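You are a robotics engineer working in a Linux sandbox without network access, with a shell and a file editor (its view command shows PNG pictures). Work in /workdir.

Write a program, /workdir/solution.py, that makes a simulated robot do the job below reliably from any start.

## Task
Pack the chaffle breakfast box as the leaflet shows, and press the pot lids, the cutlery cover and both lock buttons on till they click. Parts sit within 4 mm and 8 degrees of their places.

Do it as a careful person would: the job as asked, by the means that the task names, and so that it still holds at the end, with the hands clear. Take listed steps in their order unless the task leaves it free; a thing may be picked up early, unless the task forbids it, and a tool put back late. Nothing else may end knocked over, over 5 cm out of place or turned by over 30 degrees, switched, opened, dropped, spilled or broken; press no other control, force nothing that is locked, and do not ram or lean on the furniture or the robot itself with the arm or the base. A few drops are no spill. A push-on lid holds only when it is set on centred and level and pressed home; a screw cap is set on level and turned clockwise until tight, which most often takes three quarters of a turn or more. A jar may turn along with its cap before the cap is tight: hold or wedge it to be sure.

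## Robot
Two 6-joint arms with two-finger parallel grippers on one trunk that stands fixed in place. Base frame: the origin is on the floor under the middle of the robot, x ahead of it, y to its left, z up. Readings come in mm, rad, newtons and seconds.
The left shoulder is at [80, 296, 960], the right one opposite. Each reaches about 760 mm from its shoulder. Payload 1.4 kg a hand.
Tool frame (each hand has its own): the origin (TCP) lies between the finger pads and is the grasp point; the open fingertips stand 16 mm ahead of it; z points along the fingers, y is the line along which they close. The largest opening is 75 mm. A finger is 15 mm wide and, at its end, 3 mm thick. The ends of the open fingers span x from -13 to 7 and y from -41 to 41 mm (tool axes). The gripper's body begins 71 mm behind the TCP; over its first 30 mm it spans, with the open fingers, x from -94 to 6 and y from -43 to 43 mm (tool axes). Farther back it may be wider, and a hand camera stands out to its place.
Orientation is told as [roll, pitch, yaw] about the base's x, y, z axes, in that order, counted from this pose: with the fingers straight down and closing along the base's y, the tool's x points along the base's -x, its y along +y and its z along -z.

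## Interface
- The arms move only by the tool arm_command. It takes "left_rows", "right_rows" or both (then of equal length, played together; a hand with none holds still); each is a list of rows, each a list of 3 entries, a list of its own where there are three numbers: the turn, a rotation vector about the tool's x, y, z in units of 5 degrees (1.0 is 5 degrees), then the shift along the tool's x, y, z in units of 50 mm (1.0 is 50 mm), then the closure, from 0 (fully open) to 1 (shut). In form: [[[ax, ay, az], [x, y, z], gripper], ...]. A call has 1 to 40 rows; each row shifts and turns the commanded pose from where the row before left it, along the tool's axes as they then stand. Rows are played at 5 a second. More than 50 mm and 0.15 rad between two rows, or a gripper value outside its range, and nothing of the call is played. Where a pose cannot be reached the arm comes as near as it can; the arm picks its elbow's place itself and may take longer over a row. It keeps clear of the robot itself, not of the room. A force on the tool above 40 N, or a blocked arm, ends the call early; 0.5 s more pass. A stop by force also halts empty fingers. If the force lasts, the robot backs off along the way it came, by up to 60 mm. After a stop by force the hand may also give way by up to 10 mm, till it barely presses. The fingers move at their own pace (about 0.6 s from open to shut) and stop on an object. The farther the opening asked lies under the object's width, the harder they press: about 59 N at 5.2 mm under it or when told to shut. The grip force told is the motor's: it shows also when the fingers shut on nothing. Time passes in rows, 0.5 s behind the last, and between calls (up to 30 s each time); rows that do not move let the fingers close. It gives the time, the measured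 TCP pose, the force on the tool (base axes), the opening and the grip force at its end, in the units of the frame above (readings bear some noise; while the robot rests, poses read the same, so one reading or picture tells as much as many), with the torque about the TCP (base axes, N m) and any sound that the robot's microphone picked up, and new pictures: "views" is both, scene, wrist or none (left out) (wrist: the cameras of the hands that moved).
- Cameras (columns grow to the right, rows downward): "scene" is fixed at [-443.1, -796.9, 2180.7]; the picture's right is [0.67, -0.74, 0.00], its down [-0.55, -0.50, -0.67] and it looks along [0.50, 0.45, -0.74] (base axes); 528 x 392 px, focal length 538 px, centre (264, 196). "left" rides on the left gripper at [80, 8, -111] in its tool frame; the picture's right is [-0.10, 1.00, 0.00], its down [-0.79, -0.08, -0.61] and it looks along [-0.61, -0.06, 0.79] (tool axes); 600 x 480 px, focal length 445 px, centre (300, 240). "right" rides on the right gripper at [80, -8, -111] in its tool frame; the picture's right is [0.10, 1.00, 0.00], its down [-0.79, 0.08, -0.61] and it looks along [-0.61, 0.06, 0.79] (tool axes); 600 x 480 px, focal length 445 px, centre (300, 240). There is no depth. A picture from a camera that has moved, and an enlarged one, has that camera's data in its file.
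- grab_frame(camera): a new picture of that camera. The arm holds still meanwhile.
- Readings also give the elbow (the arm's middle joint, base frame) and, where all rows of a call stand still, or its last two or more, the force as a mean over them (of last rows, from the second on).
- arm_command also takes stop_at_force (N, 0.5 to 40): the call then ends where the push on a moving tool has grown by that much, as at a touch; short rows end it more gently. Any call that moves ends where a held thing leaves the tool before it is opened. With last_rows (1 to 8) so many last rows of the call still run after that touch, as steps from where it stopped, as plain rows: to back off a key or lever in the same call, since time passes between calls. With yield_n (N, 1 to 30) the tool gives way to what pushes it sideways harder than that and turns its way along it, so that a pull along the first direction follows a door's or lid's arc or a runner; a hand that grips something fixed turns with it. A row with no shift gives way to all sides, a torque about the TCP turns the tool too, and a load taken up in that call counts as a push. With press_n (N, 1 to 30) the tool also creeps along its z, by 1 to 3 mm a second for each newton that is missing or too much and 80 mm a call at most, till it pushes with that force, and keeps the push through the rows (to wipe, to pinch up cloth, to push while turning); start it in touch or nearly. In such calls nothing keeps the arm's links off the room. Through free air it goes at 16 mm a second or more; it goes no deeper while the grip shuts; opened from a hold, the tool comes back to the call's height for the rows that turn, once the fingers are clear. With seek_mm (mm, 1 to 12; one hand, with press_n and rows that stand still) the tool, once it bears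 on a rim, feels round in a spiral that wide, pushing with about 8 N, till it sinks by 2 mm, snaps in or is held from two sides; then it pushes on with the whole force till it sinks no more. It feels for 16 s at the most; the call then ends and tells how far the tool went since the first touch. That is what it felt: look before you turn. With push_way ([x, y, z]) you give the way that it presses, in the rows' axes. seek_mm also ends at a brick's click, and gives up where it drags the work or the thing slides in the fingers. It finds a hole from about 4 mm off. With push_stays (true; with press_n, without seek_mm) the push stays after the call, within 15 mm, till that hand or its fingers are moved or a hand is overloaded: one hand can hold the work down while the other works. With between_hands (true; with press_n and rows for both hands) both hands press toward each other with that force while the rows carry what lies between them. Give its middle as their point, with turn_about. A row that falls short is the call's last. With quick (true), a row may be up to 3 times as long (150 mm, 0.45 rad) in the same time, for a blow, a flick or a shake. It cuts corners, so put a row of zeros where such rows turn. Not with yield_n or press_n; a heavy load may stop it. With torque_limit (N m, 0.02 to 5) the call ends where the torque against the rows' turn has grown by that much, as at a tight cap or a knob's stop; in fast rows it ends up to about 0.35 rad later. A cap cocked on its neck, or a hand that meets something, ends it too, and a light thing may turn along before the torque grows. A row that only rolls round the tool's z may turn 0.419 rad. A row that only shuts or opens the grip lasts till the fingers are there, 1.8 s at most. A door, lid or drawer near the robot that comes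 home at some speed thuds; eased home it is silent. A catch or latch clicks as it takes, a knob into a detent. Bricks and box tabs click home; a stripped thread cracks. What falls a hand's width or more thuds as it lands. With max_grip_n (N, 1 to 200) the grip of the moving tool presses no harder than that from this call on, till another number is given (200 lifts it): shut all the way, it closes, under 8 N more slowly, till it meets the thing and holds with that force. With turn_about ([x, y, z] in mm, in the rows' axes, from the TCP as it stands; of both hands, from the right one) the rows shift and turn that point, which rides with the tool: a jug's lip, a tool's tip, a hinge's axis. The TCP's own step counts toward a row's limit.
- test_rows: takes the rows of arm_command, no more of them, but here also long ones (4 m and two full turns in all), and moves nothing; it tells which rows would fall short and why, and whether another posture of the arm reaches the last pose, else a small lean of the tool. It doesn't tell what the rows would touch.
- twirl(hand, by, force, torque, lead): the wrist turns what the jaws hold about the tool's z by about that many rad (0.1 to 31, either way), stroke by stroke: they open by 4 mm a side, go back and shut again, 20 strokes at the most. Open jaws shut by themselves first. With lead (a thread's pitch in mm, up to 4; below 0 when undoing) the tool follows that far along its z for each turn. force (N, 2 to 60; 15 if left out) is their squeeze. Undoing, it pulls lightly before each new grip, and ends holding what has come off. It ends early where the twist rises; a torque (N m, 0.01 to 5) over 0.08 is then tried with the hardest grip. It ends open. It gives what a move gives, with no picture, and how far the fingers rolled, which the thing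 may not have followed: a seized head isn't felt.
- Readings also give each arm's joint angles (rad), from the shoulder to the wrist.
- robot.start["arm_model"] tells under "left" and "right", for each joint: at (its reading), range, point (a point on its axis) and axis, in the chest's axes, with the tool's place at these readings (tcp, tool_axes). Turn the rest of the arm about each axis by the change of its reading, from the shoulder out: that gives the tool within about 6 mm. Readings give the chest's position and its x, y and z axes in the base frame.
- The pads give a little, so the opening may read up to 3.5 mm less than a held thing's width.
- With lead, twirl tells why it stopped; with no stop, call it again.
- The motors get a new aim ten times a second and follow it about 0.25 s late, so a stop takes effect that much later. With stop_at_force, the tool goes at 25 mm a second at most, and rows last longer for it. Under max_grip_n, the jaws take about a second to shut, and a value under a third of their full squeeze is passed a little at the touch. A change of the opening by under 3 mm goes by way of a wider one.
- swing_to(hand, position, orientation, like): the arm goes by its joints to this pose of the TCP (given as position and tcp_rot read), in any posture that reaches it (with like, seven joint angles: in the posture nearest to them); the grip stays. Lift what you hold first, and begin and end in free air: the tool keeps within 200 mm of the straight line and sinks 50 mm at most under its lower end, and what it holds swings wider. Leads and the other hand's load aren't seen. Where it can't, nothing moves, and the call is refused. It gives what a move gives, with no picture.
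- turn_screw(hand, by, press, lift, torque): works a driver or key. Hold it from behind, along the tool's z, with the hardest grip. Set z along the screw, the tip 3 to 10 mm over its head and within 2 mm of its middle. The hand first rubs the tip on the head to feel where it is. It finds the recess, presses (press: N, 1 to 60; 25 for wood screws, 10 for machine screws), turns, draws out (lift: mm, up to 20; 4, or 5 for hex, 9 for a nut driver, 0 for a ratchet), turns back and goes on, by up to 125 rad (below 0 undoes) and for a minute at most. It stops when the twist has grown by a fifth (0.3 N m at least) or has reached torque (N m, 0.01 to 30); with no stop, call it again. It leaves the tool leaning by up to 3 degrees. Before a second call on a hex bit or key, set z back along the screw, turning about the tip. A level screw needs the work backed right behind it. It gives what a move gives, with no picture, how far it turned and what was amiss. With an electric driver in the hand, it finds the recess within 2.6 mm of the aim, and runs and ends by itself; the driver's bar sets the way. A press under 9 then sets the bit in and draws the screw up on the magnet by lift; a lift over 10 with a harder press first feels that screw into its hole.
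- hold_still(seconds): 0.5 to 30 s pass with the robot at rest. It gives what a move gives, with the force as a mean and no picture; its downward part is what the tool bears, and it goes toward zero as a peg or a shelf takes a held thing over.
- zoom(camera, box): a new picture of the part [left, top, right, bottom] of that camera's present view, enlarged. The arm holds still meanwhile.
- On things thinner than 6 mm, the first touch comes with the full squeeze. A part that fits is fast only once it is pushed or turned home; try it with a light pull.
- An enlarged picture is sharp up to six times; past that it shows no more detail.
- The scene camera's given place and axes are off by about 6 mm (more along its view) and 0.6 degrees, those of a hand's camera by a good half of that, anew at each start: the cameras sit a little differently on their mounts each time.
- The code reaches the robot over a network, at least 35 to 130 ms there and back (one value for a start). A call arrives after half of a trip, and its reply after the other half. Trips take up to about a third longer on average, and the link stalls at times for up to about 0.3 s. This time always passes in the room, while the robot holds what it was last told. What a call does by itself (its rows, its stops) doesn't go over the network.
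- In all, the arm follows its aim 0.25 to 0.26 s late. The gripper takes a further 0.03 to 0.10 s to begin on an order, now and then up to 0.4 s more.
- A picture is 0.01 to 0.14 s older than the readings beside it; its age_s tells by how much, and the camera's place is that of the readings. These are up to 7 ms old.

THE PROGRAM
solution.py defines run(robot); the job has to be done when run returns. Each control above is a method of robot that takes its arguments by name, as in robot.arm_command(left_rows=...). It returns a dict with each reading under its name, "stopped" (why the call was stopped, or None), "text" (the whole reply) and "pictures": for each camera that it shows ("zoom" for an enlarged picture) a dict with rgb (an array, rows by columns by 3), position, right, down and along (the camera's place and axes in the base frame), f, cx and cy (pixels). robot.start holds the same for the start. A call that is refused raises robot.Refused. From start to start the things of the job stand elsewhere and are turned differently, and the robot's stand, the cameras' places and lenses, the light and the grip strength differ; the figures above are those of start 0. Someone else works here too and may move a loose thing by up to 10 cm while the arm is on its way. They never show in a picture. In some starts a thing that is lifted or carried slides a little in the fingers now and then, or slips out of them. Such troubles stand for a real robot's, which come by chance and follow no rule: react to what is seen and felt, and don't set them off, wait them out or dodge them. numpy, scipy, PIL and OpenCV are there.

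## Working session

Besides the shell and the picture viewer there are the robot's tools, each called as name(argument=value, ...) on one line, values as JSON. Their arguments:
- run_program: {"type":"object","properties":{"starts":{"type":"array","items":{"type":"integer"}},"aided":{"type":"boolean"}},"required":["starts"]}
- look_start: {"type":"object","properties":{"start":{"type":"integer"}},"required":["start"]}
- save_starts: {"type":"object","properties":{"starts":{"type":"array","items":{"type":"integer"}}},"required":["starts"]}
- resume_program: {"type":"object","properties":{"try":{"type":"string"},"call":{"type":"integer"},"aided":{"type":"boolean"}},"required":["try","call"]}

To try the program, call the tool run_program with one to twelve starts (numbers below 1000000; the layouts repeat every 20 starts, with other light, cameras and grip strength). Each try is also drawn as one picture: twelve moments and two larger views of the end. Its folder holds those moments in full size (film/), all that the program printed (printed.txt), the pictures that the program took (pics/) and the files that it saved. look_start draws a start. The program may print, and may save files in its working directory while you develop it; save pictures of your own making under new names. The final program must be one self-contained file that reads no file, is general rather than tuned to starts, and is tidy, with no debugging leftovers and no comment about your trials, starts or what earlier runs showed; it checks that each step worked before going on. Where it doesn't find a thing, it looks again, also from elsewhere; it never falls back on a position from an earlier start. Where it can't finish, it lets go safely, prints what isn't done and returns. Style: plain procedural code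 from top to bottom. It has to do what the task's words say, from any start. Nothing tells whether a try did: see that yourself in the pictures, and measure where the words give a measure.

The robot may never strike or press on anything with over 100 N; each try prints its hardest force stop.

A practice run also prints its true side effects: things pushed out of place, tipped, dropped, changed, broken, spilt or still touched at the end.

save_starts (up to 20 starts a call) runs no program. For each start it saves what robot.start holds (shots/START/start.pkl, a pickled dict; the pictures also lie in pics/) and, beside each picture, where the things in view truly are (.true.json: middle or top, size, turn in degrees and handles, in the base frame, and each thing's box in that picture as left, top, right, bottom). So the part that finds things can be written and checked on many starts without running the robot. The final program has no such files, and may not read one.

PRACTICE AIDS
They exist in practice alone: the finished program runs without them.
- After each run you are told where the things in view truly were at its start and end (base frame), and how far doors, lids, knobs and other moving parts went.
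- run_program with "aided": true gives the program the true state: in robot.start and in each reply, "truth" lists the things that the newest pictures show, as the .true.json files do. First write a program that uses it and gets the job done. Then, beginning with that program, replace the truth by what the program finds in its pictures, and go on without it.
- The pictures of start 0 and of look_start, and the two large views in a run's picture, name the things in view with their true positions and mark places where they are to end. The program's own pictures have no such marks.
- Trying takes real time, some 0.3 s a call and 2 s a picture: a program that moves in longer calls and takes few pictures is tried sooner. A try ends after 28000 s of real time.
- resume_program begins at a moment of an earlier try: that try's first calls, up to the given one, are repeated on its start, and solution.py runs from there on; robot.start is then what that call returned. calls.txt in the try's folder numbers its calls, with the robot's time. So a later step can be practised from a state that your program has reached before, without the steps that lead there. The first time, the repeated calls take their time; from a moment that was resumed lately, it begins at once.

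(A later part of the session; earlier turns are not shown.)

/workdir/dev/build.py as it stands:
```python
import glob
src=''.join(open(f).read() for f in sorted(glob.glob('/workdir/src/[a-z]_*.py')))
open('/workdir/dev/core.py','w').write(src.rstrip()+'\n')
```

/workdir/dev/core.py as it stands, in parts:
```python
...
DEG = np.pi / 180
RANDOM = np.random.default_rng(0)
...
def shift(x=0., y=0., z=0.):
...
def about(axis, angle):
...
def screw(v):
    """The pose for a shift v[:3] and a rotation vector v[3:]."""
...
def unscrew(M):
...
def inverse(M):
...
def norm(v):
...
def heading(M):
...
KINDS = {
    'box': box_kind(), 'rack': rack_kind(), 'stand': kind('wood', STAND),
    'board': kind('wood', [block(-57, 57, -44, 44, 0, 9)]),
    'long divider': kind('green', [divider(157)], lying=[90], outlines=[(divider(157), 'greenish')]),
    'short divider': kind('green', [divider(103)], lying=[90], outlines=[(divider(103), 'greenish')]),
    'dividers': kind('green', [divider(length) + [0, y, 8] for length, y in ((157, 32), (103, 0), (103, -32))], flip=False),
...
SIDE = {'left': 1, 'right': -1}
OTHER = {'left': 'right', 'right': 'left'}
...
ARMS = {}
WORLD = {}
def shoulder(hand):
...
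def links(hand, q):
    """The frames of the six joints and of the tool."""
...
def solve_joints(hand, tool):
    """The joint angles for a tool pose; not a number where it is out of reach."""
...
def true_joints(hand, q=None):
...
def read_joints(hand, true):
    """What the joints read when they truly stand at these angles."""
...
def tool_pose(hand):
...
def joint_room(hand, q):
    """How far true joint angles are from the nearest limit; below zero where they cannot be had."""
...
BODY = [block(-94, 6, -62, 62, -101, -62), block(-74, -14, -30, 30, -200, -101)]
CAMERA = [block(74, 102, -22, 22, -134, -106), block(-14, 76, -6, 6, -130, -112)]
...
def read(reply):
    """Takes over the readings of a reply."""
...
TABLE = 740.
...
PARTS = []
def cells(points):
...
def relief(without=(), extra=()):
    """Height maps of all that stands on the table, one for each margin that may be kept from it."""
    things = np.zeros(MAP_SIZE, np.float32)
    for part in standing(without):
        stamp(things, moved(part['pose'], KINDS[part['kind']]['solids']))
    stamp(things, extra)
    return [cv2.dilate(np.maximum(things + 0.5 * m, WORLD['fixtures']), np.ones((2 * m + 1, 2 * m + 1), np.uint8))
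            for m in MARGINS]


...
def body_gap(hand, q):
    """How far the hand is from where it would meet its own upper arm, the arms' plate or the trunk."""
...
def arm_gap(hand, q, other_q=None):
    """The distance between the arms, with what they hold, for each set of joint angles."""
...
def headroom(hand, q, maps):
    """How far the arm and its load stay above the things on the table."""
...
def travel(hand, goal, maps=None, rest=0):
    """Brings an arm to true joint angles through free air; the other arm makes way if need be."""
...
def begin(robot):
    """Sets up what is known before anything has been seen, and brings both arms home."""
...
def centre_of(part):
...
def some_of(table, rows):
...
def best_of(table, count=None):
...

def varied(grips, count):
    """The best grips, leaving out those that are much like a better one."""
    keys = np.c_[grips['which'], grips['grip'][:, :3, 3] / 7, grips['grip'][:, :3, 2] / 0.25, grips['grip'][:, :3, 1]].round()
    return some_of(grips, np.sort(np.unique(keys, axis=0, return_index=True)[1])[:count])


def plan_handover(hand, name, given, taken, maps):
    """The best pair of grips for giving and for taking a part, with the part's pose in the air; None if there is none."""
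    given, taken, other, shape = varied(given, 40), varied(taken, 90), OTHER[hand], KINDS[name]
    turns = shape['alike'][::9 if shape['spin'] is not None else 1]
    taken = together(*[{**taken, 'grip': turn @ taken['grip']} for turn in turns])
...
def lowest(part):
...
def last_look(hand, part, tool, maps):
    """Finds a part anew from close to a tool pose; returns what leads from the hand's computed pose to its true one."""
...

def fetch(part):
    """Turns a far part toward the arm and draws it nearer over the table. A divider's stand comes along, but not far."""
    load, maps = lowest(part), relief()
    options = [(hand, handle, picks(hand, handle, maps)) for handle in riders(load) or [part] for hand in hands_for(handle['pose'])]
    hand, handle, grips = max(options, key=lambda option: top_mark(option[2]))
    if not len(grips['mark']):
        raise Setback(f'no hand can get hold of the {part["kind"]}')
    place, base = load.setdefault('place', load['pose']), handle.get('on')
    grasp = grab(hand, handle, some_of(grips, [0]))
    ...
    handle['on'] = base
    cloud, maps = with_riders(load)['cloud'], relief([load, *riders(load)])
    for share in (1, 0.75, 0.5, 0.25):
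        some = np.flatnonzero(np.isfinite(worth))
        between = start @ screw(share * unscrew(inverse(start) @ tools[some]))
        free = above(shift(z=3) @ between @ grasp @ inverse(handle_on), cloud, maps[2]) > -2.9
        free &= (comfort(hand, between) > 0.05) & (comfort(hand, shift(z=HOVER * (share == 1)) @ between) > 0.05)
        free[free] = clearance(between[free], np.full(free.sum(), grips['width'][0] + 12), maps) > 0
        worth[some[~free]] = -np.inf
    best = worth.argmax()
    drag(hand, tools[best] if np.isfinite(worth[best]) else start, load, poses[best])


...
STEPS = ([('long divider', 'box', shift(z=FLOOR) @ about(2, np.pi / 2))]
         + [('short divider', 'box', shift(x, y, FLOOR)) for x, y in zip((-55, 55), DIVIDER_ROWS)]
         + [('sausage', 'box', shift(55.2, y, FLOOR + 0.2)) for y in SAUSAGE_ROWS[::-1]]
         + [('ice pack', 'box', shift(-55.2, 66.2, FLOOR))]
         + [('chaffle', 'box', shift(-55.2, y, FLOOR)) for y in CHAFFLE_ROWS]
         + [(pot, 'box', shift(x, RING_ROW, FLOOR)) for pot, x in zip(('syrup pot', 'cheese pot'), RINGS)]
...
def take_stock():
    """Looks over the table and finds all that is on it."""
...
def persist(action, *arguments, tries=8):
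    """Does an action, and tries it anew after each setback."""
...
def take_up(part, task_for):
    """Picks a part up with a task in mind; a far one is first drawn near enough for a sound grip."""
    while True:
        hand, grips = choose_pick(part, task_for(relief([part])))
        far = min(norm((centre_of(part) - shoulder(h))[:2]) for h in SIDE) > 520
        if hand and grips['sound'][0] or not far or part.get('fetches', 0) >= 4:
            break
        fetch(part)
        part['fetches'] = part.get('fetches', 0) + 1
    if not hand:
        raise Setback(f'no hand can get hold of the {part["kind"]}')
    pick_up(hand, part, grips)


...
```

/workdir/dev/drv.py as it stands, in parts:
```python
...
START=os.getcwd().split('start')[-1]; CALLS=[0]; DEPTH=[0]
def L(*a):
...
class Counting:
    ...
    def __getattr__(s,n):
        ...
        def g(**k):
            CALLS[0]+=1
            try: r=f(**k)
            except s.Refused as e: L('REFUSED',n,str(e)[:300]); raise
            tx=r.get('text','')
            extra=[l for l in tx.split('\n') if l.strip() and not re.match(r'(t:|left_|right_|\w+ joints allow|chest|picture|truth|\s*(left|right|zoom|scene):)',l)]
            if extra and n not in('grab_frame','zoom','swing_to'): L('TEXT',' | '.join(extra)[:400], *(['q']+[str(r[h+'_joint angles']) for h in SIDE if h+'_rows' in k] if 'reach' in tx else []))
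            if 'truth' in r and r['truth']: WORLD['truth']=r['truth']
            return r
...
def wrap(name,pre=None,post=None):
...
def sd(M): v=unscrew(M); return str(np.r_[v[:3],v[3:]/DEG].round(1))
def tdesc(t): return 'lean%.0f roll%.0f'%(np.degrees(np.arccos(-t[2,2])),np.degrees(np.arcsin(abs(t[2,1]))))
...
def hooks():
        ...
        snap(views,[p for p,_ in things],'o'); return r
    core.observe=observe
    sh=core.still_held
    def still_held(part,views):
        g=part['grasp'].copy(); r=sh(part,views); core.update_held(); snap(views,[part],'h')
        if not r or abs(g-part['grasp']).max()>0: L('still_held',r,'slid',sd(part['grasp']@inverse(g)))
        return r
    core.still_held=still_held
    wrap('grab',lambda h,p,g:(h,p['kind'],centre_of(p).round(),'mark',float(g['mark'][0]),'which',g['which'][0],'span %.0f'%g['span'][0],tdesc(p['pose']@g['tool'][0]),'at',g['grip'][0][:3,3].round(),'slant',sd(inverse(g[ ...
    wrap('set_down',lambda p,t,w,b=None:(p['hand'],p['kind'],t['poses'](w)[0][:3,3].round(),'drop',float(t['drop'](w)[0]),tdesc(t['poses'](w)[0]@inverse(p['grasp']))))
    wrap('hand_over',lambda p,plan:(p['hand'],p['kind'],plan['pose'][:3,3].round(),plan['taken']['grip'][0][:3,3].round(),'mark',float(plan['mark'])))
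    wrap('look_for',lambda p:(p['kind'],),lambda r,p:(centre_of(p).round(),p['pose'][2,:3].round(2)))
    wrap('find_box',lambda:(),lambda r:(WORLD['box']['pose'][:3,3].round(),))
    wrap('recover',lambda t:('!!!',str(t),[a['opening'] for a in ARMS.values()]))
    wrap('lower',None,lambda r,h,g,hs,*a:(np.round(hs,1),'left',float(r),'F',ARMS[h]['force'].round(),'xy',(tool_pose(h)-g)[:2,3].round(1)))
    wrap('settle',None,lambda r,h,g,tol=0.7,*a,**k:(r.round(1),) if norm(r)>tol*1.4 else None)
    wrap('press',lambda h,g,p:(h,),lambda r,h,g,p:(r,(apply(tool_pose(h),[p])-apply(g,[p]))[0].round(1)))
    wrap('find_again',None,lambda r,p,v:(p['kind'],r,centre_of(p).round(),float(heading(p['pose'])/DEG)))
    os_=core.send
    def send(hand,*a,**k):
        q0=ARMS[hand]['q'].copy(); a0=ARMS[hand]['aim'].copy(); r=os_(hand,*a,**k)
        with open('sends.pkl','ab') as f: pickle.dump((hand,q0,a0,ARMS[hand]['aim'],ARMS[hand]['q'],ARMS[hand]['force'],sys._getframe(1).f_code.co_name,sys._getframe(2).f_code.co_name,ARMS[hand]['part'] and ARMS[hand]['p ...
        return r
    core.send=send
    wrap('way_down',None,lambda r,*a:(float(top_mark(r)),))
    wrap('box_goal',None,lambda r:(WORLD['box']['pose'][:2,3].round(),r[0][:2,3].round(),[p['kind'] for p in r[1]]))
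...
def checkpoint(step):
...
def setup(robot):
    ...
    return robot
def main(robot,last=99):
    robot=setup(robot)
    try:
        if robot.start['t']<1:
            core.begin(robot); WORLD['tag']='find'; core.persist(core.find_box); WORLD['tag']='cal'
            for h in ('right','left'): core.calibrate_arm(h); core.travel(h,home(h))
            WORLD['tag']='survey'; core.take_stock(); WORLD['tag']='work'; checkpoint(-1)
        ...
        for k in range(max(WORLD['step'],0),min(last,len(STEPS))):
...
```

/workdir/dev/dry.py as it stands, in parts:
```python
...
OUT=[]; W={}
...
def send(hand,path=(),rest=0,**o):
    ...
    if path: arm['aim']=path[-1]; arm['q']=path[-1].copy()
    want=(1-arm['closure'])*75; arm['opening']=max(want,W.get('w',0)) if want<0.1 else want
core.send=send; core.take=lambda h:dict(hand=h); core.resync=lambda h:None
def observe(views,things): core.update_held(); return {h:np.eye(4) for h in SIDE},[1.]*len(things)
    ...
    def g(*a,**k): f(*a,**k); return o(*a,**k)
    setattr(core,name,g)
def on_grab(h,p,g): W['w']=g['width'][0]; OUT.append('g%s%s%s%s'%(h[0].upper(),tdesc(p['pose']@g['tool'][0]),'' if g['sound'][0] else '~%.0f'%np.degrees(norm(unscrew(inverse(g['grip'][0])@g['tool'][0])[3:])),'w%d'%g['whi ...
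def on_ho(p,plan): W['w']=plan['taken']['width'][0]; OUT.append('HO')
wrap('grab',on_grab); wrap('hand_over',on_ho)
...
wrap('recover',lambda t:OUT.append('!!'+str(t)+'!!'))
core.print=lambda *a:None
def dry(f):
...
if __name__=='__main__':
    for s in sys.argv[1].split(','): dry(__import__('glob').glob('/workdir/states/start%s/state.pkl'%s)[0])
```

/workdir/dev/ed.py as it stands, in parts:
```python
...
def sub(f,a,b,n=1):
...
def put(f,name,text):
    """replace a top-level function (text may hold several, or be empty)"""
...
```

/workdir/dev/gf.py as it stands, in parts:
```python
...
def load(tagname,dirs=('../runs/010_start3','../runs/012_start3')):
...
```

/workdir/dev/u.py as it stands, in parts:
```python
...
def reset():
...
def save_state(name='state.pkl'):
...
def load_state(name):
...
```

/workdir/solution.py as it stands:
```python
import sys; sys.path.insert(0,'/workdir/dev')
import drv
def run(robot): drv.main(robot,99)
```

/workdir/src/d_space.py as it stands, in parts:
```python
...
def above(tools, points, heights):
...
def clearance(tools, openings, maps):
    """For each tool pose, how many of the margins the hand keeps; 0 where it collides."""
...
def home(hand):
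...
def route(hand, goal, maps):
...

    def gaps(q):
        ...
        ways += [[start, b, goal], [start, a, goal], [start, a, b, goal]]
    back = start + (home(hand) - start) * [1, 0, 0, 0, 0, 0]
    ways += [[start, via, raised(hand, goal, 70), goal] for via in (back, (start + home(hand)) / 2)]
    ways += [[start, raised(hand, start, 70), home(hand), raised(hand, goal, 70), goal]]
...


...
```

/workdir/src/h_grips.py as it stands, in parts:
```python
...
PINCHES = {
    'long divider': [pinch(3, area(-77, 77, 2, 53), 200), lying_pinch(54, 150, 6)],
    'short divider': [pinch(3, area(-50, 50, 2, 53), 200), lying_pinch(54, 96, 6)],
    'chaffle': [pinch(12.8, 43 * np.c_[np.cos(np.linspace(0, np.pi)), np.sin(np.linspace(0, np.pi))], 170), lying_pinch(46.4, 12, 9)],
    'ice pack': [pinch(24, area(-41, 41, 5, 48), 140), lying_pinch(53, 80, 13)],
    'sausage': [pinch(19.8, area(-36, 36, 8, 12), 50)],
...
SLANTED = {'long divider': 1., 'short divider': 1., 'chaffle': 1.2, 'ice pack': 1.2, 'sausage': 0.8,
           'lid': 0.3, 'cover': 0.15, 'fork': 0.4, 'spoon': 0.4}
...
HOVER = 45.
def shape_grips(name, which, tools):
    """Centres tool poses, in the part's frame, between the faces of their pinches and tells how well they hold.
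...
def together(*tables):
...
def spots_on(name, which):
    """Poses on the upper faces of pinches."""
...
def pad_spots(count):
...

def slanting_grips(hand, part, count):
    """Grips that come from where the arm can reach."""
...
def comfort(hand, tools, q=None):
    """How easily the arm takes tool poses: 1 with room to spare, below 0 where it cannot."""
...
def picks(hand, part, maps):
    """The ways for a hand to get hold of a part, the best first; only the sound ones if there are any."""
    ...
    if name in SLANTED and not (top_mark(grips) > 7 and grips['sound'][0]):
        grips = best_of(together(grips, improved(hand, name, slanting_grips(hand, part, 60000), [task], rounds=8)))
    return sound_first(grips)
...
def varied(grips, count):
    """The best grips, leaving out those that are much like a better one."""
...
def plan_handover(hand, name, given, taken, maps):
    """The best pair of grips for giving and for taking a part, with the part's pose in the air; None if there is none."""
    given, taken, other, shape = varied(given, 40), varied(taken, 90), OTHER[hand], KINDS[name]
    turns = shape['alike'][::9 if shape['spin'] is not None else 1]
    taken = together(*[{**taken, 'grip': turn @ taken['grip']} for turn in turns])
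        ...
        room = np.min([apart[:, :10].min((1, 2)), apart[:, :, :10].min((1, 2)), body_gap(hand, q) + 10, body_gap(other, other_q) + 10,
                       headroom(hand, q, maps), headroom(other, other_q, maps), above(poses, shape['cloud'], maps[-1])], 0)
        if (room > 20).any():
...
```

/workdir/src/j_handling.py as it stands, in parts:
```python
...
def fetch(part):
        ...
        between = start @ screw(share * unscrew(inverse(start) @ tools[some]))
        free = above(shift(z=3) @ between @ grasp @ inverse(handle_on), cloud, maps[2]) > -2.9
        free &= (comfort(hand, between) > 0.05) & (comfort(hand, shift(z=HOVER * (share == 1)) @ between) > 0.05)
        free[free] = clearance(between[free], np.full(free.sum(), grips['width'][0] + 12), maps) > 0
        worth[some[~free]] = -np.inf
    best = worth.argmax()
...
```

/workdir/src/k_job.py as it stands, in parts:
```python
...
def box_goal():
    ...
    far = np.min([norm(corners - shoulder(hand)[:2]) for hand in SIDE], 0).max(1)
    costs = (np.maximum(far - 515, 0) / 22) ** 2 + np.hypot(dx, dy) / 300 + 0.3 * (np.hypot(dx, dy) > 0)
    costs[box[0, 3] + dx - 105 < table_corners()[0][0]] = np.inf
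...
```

```bash
cd /workdir/dev && sed -i 's/^core.send=send;/core.STICTION=0*core.STICTION; core.send=send;/' dry.py && cat >> dry.py <<'E'
E
python3 - <<'E'
s=open('/workdir/dev/dry.py').read()
s=s.replace("core.print=","""_route=core.route
def route(hand,goal,maps):
    r=_route(hand,goal,maps)
    if r is None:
        q=np.array([true_joints(hand),goal]); OUT.append('<noroute %s %s head%s gap%s body%s>'%(hand,sys._getframe(2).f_code.co_name,headroom(hand,q,maps).round(),arm_gap(hand,q).round(),body_gap(hand,q).round()))
    return r
core.route=route
core.print=""")
open('/workdir/dev/dry.py','w').write(s)
E
(python3 dry.py 3,0,1,4,5,10 > /tmp/a.txt 2>&1 &  python3 dry.py 2,6,7,8,9,17 > /tmp/b.txt 2>&1; wait); cat /tmp/a.txt /tmp/b.txt
```

```text
start3 t670 cpu77 -1: gLl3 parkl3 gRl22 parkl22 gRl14 parkl14 gRl1 drag86/0 | 0lo: gLl5 drag39/21 gLl43 seatl42 | 3sa: gLl9 HO seatl16d6 | 4sa: gLl14 HO seatl12 | 5ic: gLl64~53 drag0/0 gLl61~35 drag144/22 gLl55 seatl55d25
start0 t469 cpu57 -1: gLl4 parkl4 gLl1 parkl1 gRl7 parkl7 gRl5 parkl5 gRl16 drag170/0 | 0lo: gLl67 drag38/-8 gLl64 seatl64 | 3sa: gLl11 HO seatl11 | 4sa: gLl44 HO seatl10d6 | 5ic: gLl17 parkl12 gLl40 seatl40d26 | 9ch: gLl7w1 HO !!the chaffle is not in the left hand!! | low, high, 3 if low is not whole[0] else 2), low - 40, high + 40)
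  File "/workdir/dev/core.py", line 1334, in find
    for seed in seeds(shape, views, low, high, 2 * wanted + 5, flat):
                ~~~~~^^^^^^^^^^^^^^^^^^^^^^^^^^^^^^^^^^^^^^^^^^^^^^^
  File "/workdir/dev/core.py", line 1211, in seeds
    share = votes(views, colour, low, size, TABLE + level * corners[:, 2].max() + 3 * (not flat), step)
  File "/workdir/dev/core.py", line 1195, in votes
    M = (inverse(view['pose']) @ shift(low[0], low[1], z))[:3, [1, 0, 3]] * [step, step, 1]
                 ~~~~^^^^^^^^
KeyError: 'pose'

start1 t622 cpu66 -1: gLl2 parkl2 gRl10 parkl10 gRl12 parkl12 gRl23 drag120/0 | 0lo: gLl13~10 drag24/15 gLl56 seatl56 | 9ch: gLl48~46 drag0/0 gLl60~44 drag78/49 gLl42 seatl42d4
start4 t657 cpu77 -1: gRl0 parkl0 gLl0 parkl0 gLl9 drag117/0 | 0lo: gLl14 drag39/14 gLl42 seatl41 | 5ic: gLl62~34 drag0/0 gLl62~24 drag0/0 gLl61~20 drag0/0 gLl63~35 drag0/0 gLl62~32 HO seatl28d23 | 9ch: gLl58~21 drag128/11 gLl28 seatl28
start5 t383 cpu42 -1: gLl8 parkl8 gLl0 parkl0 gRl2 drag112/0 | 0lo: gLl25~15 drag41/8 gLl55 seatl55 | 3sa: gLl2 HO seatl15 | 4sa: gLl39 HO seatl10d5 | 5ic: gLl35 HO seatl37d26 | 7ch: gLl6w1 HO !!the chaffle is not in the left hand!! | low, high, 3 if low is not whole[0] else 2), low - 40, high + 40)
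  File "/workdir/dev/core.py", line 1334, in find
    for seed in seeds(shape, views, low, high, 2 * wanted + 5, flat):
                ~~~~~^^^^^^^^^^^^^^^^^^^^^^^^^^^^^^^^^^^^^^^^^^^^^^^
  File "/workdir/dev/core.py", line 1211, in seeds
    share = votes(views, colour, low, size, TABLE + level * corners[:, 2].max() + 3 * (not flat), step)
  File "/workdir/dev/core.py", line 1195, in votes
    M = (inverse(view['pose']) @ shift(low[0], low[1], z))[:3, [1, 0, 3]] * [step, step, 1]
                 ~~~~^^^^^^^^
KeyError: 'pose'

start10 t712 cpu70 -1: gRl0 parkl0 gRl1 parkl1 gRl2 drag94/0 | 0lo: gLl4 drag38/21 gLl44 seatl44 | 1sh: gLl7 parkl7 gRl8 seatl8 | 2sh: gLl10 parkl10 gRl1 seatl1 | 3sa: gLl2 HO seatl13 | 4sa: gLl2 HO seatl11 | 5ic: gLl63 HO seatl31d23 | 14li: gRl13w1 <noroute right look_from head[20. 31.] gap[49. 79.] body[186. 181.]> seatl13
start2 t753 cpu81 -1: gRl2 parkl2 gRl6 parkl6 gRl1 drag68/0 | 0lo: gLl59~17 drag42/5 gLl61 seatl61 | 1sh: gLl57 HO seatl23 | 2sh: gLl50 HO HO HO seatl19 | 3sa: gLl7 HO seatl14 | 4sa: gLl9 HO <noroute right hand_over head[ 6. 60.] gap[47. -0.] body[177.  -7.]> !!no free way for the right arm!! HO seatl8d6 | 5ic: gLl59 HO seatl34d25 | 9ch: gLl59~31 drag146/-36 gLl29 seatl29
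start6 t713 cpu91 -1: gRl11 parkl11 gLl7 parkl7 gRl1 parkl1 gRl18 drag105/0 | 0lo: gLl46~12 drag39/8 gLl47 seatl47 | 3sa: gLl2 HO seatl16d4 | 4sa: gLl42 HO seatl18d6 | 9ch: gLl63~55 drag0/0 gLl61~41 drag0/0 gLl61~36 drag0/0 gLl58~32 drag0/0 gLl60~34 parkl52 gLl4 seatl4
start7 t608 cpu61 -1: gRl1 parkl1 gLl21 drag91/0 | 3sa: gLl2 HO seatl13d6 | 4sa: gLl47 HO seatl12d2 | 5ic: gLl60~18 drag41/47 gLl46 seatl46d25
start8 t649 cpu65 -1: gRl4 parkl4 gRl11 parkl11 gLl12 drag85/0 | 0lo: gLl12 drag35/18 gLl40 seatl40 | 3sa: gLl24 HO seatl14 | 5ic: gLl63~48 drag139/-40 gLl34 seatl34d23 | 9ch: gLl60~34 drag117/14 gLl51 seatl52d6
start9 t440 cpu43 5ic: gLl31 parkl31 gLl2 parkl2 gLl1 parkl1 gLl1 parkl1 !!no grip serves for the ice pack!! gLl1 parkl1 gLl0 parkl0 gLl1 parkl1 gLl2 parkl2 !!no grip serves for the ice pack!! gLl1 parkl1 gLl0 parkl0 gLl1 parkl1 gLl1 parkl1 !!no grip serves for the ice pack!! gLl1 parkl1 gLl1 parkl1 gLl1 parkl1 gLl1 parkl1 | FAILED no grip serves for the ice pack
start17 t744 cpu67 0lo: gLl31 HO HO seatl51 | 3sa: gLl6 HO seatl13d6 | 4sa: gLl12 HO <noroute left hand_over head[43. 44.] gap[290.  30.] body[148.  67.]> seatl7d6 | 5ic: gLl0 parkl0 gRl1 seatl1d25 | 7ch: gLl31 parkl31 gRl2 seatl2 | 9ch: gLl63~43 drag0/0 gLl63~43 drag0/0 gLl62~40 drag0/0 gLl61~40 drag117/1 gLl53 parkl53 gRl1 seatl1 | 12po: gRl4 <noroute right look_from head[-5. 30.] gap[67. 34.] body[196.  59.]> seatl4
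```

```bash
cd /workdir && cat > /tmp/p3.py <<'E'
import sys; sys.path.insert(0,'/workdir/dev')
from ed import *
sub('j_handling.py',"""        free = above(shift(z=3) @ between @ grasp @ inverse(handle_on), cloud, maps[2]) > -2.9
        free &= (comfort(hand, between) > 0.05) & (comfort(hand, shift(z=HOVER * (share == 1)) @ between) > 0.05)
        free[free] = clearance(between[free], np.full(free.sum(), grips['width'][0] + 12), maps) > 0
""","""        free = above(shift(z=3) @ load['pose'] @ screw(share * unscrew(inverse(load['pose']) @ poses[some])), cloud, maps[1]) > 0
        free &= (comfort(hand, between) > 0) & (comfort(hand, shift(z=HOVER * (share == 1)) @ between) > 0)
        free[free] = clearance(shift(z=2) @ between[free], np.full(free.sum(), grips['width'][0] + 12 * (share == 1)), maps) > 0
""")
sub('h_grips.py',"""    given, taken, other, shape = varied(given, 40), varied(taken, 90), OTHER[hand], KINDS[name]
""","""    given, other, shape = varied(given, 40), OTHER[hand], KINDS[name]
    taken = varied(taken, 4000 // (len(given['mark']) + 4))
""")
sub('h_grips.py',"""                       headroom(hand, q, maps), headroom(other""","""                       arm_gap(other, other_q, home(hand)) - 30, headroom(hand, q, maps), headroom(other""")
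sub('d_space.py',"""    back = start + (home(hand) - start) * [1, 0, 0, 0, 0, 0]
""","""    a, b = solve_joints(hand, links(hand, np.array([start, goal]))[6] @ shift(z=-70))
    ways += [way for way in ([start, b, goal], [start, a, goal], [start, a, b, goal]) if joint_room(hand, np.array(way[1:-1])).min() > 0]
    back = start + (home(hand) - start) * [1, 0, 0, 0, 0, 0]
""")
sub('k_job.py',"(np.maximum(far - 515, 0) / 22) ** 2","(np.maximum(far - 500, 0) / 18) ** 2")
s=open('/workdir/dev/dry.py').read()
s=s.replace("W.get('w',0)","W.get(hand,0)").replace("W['w']=g['width'][0]","W[h]=g['width'][0]").replace("W['w']=plan","W[OTHER[p['hand']]]=plan")
open('/workdir/dev/dry.py','w').write(s)
E
python3 /tmp/p3.py && python3 dev/build.py && cd dev && (python3 dry.py 3,0,4,5 > /tmp/a.txt 2>&1 &  python3 dry.py 2,6,9,17 > /tmp/b.txt 2>&1; wait); cat /tmp/a.txt /tmp/b.txt
```

```text
start3 t750 cpu65 -1: gRl1 parkl1 gRl1 parkl1 gLl15 parkl15 gRl16 parkl16 gLl14 parkl14 gRl1 drag136/0 | 0lo: gRl67 HO seatl23 | 1sh: gRl67 HO seatl42 | 2sh: gRl67 HO seatl33 | 3sa: gLl8 HO seatl17d7 | 5ic: gLl64~54 drag140/57 gLl31 seatl31d25
start0 t713 cpu65 -1: gLl3 parkl3 gLl1 parkl1 gRl8 parkl8 gRl7 parkl7 gRl17 drag170/0 | 0lo: gLl63 drag39/-9 gLl57 seatl57 | 3sa: gLl14 HO seatl14 | 4sa: gLl44 HO seatl11d6 | 5ic: gLl12 parkl2 gLl15 seatl15d23 | 9ch: gLl2w1 HO seatl2
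start4 t636 cpu64 -1: gRl4 parkl4 gLl1 parkl1 gRl14 drag117/0 | 0lo: gLl11 drag39/19 gLl39 seatl39 | 3sa: gLl29 HO seatl16d7 | 5ic: gLl61~30 drag61/-18 gLl63 seatl63d25 | 9ch: gLl59 parkl58 gLl2 seatl2
start5 t663 cpu62 -1: gRl0 parkl0 gRl1 parkl1 gRl8 parkl8 gRl1 drag130/0 | 0lo: gLl45~19 drag39/2 gLl44 seatl44 | 3sa: gLl10 HO seatl13 | 7ch: gLl4w1 HO seatl11
start2 t770 cpu69 -1: gLl2 parkl2 gRl2 parkl2 gRl1 parkl1 gRl2 parkl2 gRl14 drag108/0 | 0lo: gLl64~17 drag38/0 gLl61 seatl61 | 2sh: gLl47 HO HO HO HO !!no grip serves for the short divider!! HO seatl31 | 3sa: gLl6 HO seatl14 | 4sa: gLl22 HO seatl16d4 | 5ic: gLl59 HO seatl26d24 | 9ch: gLl58~31 drag139/-19 gLl27 seatl27d1
start6 t743 cpu70 -1: gRl1 parkl2 gLl2 parkl2 gRl8 parkl8 gRl0 parkl0 gLl22 drag145/0 | 0lo: gLl26 drag37/20 gLl46 seatl46 | 3sa: gLl2 HO seatl15d4 | 4sa: gLl42 HO seatl12 | 5ic: gLl40 HO seatl40d25 | 9ch: gLl63~54 drag0/0 gLl61~43 drag0/0 gLl61~38 drag0/0 gLl62~38 drag0/0 gLl61~36 parkl53 gLl14 seatl14
start9 t620 cpu52 5ic: gLl33 parkl33 gRl6 seatl6d24 | 9ch: gRl58 HO HO seatl1
start17 t683 cpu64 -1: gRl1 parkl1 gRl2 drag75/0 | 0lo: gLl2 drag30/5 gLl45 seatl45 | 4sa: gLl1 HO seatl9d5 | 7ch: gLl30 parkl30 gRl1 seatl1 | 9ch: gLl62~40 drag0/0 gLl61~37 drag0/0 gLl62~39 drag0/0 gLl58~28 drag0/0 gLl58~27 HO seatl35d6 | 12po: gRl8 <noroute right look_from head[-6. 29.] gap[43. 50.] body[183.  65.]> seatl8
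```

```bash
cd /workdir && cat > /tmp/p4.py <<'E'
import sys; sys.path.insert(0,'/workdir/dev')
from ed import *
put('h_grips.py','varied','''
def varied(grips, count):
    """The best grips, leaving out those that are much like a better one."""
    for step in (5, 7, 10, 14, 20):
        keys = np.c_[grips['which'], grips['grip'][:, :3, 3] / step, grips['grip'][:, :3, 2] * 28 / step, grips['grip'][:, :3, 1]].round()
        rows = np.sort(np.unique(keys, axis=0, return_index=True)[1])
        if len(rows) < 1.5 * count:
            break
    return some_of(grips, rows[:count])
''')
sub('h_grips.py',"varied(given, 40)","varied(given, 50)")
sub('k_job.py',"""        if hand and grips['sound'][0] or not far or part.get('fetches', 0) >= 4:
            break
""","""        awkward = hand and ('leave' not in grips or (part['pose'] @ grips['tool'][0])[2, 2] > -0.57)
        if hand and grips['sound'][0] and not (awkward and 'place' not in lowest(part)) or not far or part.get('fetches', 0) >= 4:
            break
""")
E
python3 /tmp/p4.py && python3 dev/build.py && cd dev && cat > /tmp/f1.py <<'E'
import sys; sys.path.insert(0,'/workdir/dev')
from dry import *
import dry as D
src=open('/workdir/dev/core.py').read(); a=src.index('def fetch('); b=src.index('\n\n\n',a); f=src[a:b]
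f=f.replace("        free &= (comfort","        n0=free.sum()\n        free &= (comfort").replace("        free[free] = clearance","        n1=free.sum()\n        free[free] = clearance").replace("        worth[some[~free]]","        OUT.append(str((share,len(some),int(n0),int(n1),int(free.sum()))))\n        worth[some[~free]]")
core.OUT=OUT; exec(f,core.__dict__)
for s in ('6','17'):
    reset(); load_state('/workdir/states/start%s/state.pkl'%s); W['t']=0
    for h,a in ARMS.items(): a.update(q=read_joints(h,home(h)),sag=np.zeros(6),opening=75.); a['aim']=a['q'].copy()
    c=max([p for p in PARTS if p['kind']=='chaffle'],key=lambda p:p['pose'][0,3]); PARTS[:]=[p for p in PARTS if p is c or p['kind'] in('box','stand','rack','board')]
    OUT.clear(); core.fetch(c); print(c['pose'][:3,3],[(p['kind'],p['pose'][:2,3].round()) for p in PARTS],OUT)
    i,j=cells(c['pose'][:3,3]); print(WORLD['fixtures'][i-100:i+60:20,j])
E
python3 /tmp/f1.py
```

```text
Traceback (most recent call last):
  File "/tmp/f1.py", line 11, in <module>
    OUT.clear(); core.fetch(c); print(c['pose'][:3,3],[(p['kind'],p['pose'][:2,3].round()) for p in PARTS],OUT)
                 ~~~~~~~~~~^^^
  File "<string>", line 7, in fetch
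core.Setback: no hand can get hold of the chaffle
```

```bash
cd /workdir && cat > /tmp/p5.py <<'E'
import sys; sys.path.insert(0,'/workdir/dev')
from ed import *
put('h_grips.py','slanting_grips','''
def slanting_grips(hand, part, count=20000):
    """Grips that come from where the arm can reach."""
    name, away, batches = part['kind'], (centre_of(part) - shoulder(hand))[:2], []
    least = np.arcsin(np.clip((norm(away) - 600) / 240, 0, 0.75))
    while len(batches) < 10 and sum(np.isfinite(batch['mark']).sum() for batch in batches) < 1500:
        which = RANDOM.integers(len(PINCHES[name]), size=count)
        yaw, lean, roll = RANDOM.uniform([-1.3, least, -2.1], [1.3, 1.3, 2.1], (count, 3)).T
        yaw = np.arctan2(away[1], away[0]) + yaw * RANDOM.choice([0.4, 1], count)
        tools, spots = about(2, yaw) @ about(1, -lean) @ about(2, roll) @ about(1, np.pi), part['pose'] @ spots_on(name, which)
        tools[:, :3, 3] = spots[:, :3, 3]
        good = np.flatnonzero(abs((tools[:, :3, 1] * spots[:, :3, 1]).sum(1)) > np.cos(SLANTED[name]))
        tools, which = tools[good] @ pad_spots(len(good)), which[good]
        good = np.flatnonzero(comfort(hand, tools) > 0)[:3000]
        batches.append(shape_grips(name, which[good], inverse(part['pose']) @ tools[good]))
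    return together(*batches)
''')
sub('h_grips.py',"slanting_grips(hand, part, 60000)","slanting_grips(hand, part)")
s=open('/workdir/dev/drv.py').read()
a=s.index('def main(')
s=s[:a]+'''def prepare(robot):
    robot=setup(robot); core.print=lambda *a:None
    if robot.start['t']<1:
        core.begin(robot); WORLD['tag']='find'; core.persist(core.find_box); WORLD['tag']='cal'
        for h in ('right','left'): core.persist(core.calibrate_arm,h); core.travel(h,home(h))
        WORLD['tag']='survey'; core.take_stock(); WORLD['tag']='work'; checkpoint(-1)
        if int(START)<20 and not os.path.exists('/workdir/states/start'+START): os.makedirs('/workdir/states/start'+START); save_state('/workdir/states/start%s/state.pkl'%START)
def main(robot,last=99):
    k=-1
    try:
        prepare(robot)
        if WORLD['step']<0 and last>=0: core.persist(core.bring_box_near,tries=TRIES[0]); checkpoint(0)
        for k in range(max(WORLD['step'],0),min(last,len(STEPS))):
            L('##### STEP',k,STEPS[k][0]); core.persist(core.do_step,*STEPS[k],tries=TRIES[0]); checkpoint(k+1)
        for h in SIDE: core.travel(h,home(h))
        print('done, setbacks',SETBACKS[0])
    except Setback as e: L('GIVING UP STEP',k,str(e)); print('gave up',k,e)
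    except Exception: L(traceback.format_exc()[-1500:]); print('FAILED',k)
def far(robot):
    try:
        prepare(robot)
        P=[p for p in PARTS if p['kind'] in('chaffle','ice pack')]
        for k,p in enumerate(sorted(P,key=lambda p:-norm((centre_of(p)-shoulder('left'))[:2]))[:2]):
            def once():
                for _ in range(5):
                    g=picks('left',p,relief())
                    if g['sound'][:1].any(): return L('SOUND',tdesc(p['pose']@g['tool'][0]),centre_of(p).round())
                    core.fetch(p); core.last_look('left',p,tool_pose('left'),relief())
            L('##### STEP',k,p['kind'],centre_of(p).round())
            try: core.persist(once,tries=4)
            except Setback as e: L('GIVING UP',str(e)); print('gave up',p['kind'],e); p['lost']=False; p['pose']=shift(0,0,0) if p['pose'] is None else p['pose']
    except Exception: L(traceback.format_exc()[-1500:]); print('FAILED')
TRIES=[5]; SETBACKS=[0]
'''
s=s.replace("wrap('recover',lambda t:('!!!',","wrap('recover',lambda t:SETBACKS.__setitem__(0,SETBACKS[0]+1) or ('!!!',")
s=s.replace("wrap('press',lambda h,g,p:(h,),lambda r,h,g,p:(r,","wrap('drag',lambda h,t,l,p:(l['kind'],sd(inverse(l['pose'])@p),tdesc(t)),lambda r,h,t,l,p:(centre_of(l).round(),)); wrap('press',lambda h,g,p,n:(h,),lambda r,h,g,p,n:(WORLD['heard']-n,")
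s=s.replace("lambda r,p,v:(p['kind'],r,","lambda r,p,v,*a:(p['kind'],r,")
s=s.replace("if l.strip() and not re.match(r'(t:|","if l.strip() and not re.match(r'(stops so far|t:|")
s=s.replace("'span %.0f'%g['span'][0],","'span %.0f'%g['span'][0],'' if g['sound'][0] else 'UNSOUND',")
s=s.replace("'slant',sd(inverse(g['grip'][0])@g['tool'][0]))","'slant',str((unscrew(g['tool'][0]@inverse(g['grip'][0]))[3:]/DEG).round()))")
open('/workdir/dev/drv.py','w').write(s)
E
python3 /tmp/p5.py && python3 dev/build.py && cd dev && time python3 /tmp/f1.py; cd ..; sed -i 's/drv.main(robot,99)/drv.far(robot)/' solution.py
```

```text
Traceback (most recent call last):
  File "/tmp/f1.py", line 11, in <module>
    OUT.clear(); core.fetch(c); print(c['pose'][:3,3],[(p['kind'],p['pose'][:2,3].round()) for p in PARTS],OUT)
                 ~~~~~~~~~~^^^
  File "<string>", line 7, in fetch
core.Setback: no hand can get hold of the chaffle

real	0m2.005s
user	0m1.578s
sys	0m0.419s
```

```bash
cd /workdir/dev && cat > /tmp/f2.py <<'E'
import sys; sys.path.insert(0,'/workdir/dev')
from dry import *
for s in ('6','17'):
    reset(); load_state('/workdir/states/start%s/state.pkl'%s); W['t']=0
    for h,a in ARMS.items(): a.update(q=read_joints(h,home(h)),sag=np.zeros(6),opening=75.); a['aim']=a['q'].copy()
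    c=max([p for p in PARTS if p['kind']=='chaffle'],key=lambda p:p['pose'][0,3]); print([(p['kind'],p['pose'][:2,3].round()) for p in PARTS if p['kind'] in('box','stand')],shoulder('left')); PARTS[:]=[c]
    i,j=cells(c['pose'][:3,3]); print(c['pose'][:3,3],heading(c['pose'])/DEG,WORLD['fixtures'][i-100:i+60:20,j],WORLD['fixtures'][i,j-100:j+100:20])
    g=best_of(slanting_grips('left',c)); T=c['pose']@g['tool']; maps=relief(); op=np.minimum(g['span']+7,75)
    print(len(T),(comfort('left',T)>0.1).sum(),(comfort('left',shift(z=45)@T)>0.1).sum(),(clearance(T,op,maps)>0).sum(),(above(T,BODY_CLOUD,maps[3])>4).sum(),np.percentile(g['span'],[10,50,90]))
    g=picks('left',c,maps)
    for k in range(min(len(g['mark']),3)): print(g['mark'][k],tdesc(c['pose']@g['tool'][k]),g['span'][k].round(),g['tool'][k][:3,3],(unscrew(g['tool'][k]@inverse(g['grip'][k]))[3:]/DEG).round(),solve_joints('left',c['pose']@g['tool'][k]))
E
python3 /tmp/f2.py
```

```text
[('box', array([574.,   3.])), ('stand', array([634., 249.]))] [ 53.67 299.37 957.53]
[774.06 144.22 739.94] 77.25001428917092 [740. 740. 740. 740. 740. 740. 740. 740.] [852. 852. 852. 740. 740. 740. 740. 740. 740. 740.]
1563 1371 1508 0 129 [35.66 45.58 50.37]
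-1.3419371532982898 l63 34.0 [-2.01  8.46 31.46] [-45.  -0. -33.] [ 0.25  1.52  0.58 -0.    1.93  1.05]
-1.35550382683878 l63 34.0 [-1.87  8.47 31.66] [-44.  -0. -33.] [0.25 1.52 0.57 0.   1.93 1.04]
-1.377579251805769 l63 34.0 [-2.07  8.4  31.78] [-46.  -0. -32.] [ 0.25  1.52  0.59 -0.01  1.94  1.07]
[('box', array([ 527., -163.])), ('stand', array([577., 125.]))] [ 64.33 300.61 956.68]
[779.65 159.9  739.88] 47.70432283100404 [740. 740. 740. 740. 740. 740. 740. 740.] [740. 740. 740. 740. 740. 740. 740. 740. 740. 740.]
2120 1934 2040 7 298 [29.67 43.48 48.79]
1.3880316032662392 l62 29.0 [-16.69   5.3   29.64] [-41.   0. -14.] [ 0.22  1.42  0.79 -0.11  1.81  0.97]
1.384539062794926 l62 30.0 [-16.66   4.84  30.02] [-41.   0. -14.] [ 0.22  1.42  0.78 -0.1   1.83  0.98]
1.3837934591556649 l62 30.0 [-16.89   4.98  29.55] [-41.   0. -14.] [ 0.22  1.42  0.79 -0.11  1.81  0.97]
```

```bash
cd /workdir && cat > /tmp/p6.py <<'E'
import sys; sys.path.insert(0,'/workdir/dev')
from ed import *
sub('h_grips.py',"""        good = np.flatnonzero(comfort(hand, tools) > 0)[:3000]
""","""        good = np.flatnonzero(tools[:, 2, 3] + (tools[:, 2, :3] @ np.vstack(BODY + CAMERA).T).min(1) > TABLE + 2)
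        good = good[comfort(hand, tools[good]) > 0][:3000]
""")
sub('h_grips.py',"while len(batches) < 10 and","while len(batches) < 15 and")
E
python3 /tmp/p6.py && python3 dev/build.py && cd dev && time python3 /tmp/f2.py
```

```text
[('box', array([574.,   3.])), ('stand', array([634., 249.]))] [ 53.67 299.37 957.53]
[774.06 144.22 739.94] 77.25001428917092 [740. 740. 740. 740. 740. 740. 740. 740.] [852. 852. 852. 740. 740. 740. 740. 740. 740. 740.]
1600 1450 1546 0 728 [32.25 39.59 45.89]
-1.4116444069465377 l62 33.0 [-3.22  8.28 31.52] [-47.   0. -28.] [0.25 1.53 0.57 0.03 1.94 1.13]
-1.4226627253182766 l63 33.0 [-3.64  8.26 31.64] [-46.   0. -29.] [0.25 1.53 0.56 0.03 1.95 1.11]
-1.4237216511187323 l62 35.0 [-3.47  7.33 32.13] [-46.   0. -28.] [0.26 1.56 0.49 0.08 1.96 1.14]
[('box', array([ 527., -163.])), ('stand', array([577., 125.]))] [ 64.33 300.61 956.68]
[779.65 159.9  739.88] 47.70432283100404 [740. 740. 740. 740. 740. 740. 740. 740.] [740. 740. 740. 740. 740. 740. 740. 740. 740. 740.]
1632 1461 1501 31 1106 [27.73 38.97 48.37]
1.3466776942791698 l62 29.0 [-9.91  4.75 32.94] [-38.   0. -16.] [ 0.22  1.45  0.72 -0.06  1.83  0.93]
1.3414437324641022 l63 30.0 [-9.75  4.9  32.05] [-41.   0. -15.] [ 0.21  1.44  0.76 -0.11  1.82  0.96]
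1.3367908593995974 l63 31.0 [-10.96   4.97  31.54] [-42.   0. -14.] [ 0.21  1.43  0.78 -0.13  1.81  0.98]
real	0m3.:00s
user	0m3.546s
sys	0m0.452s
```

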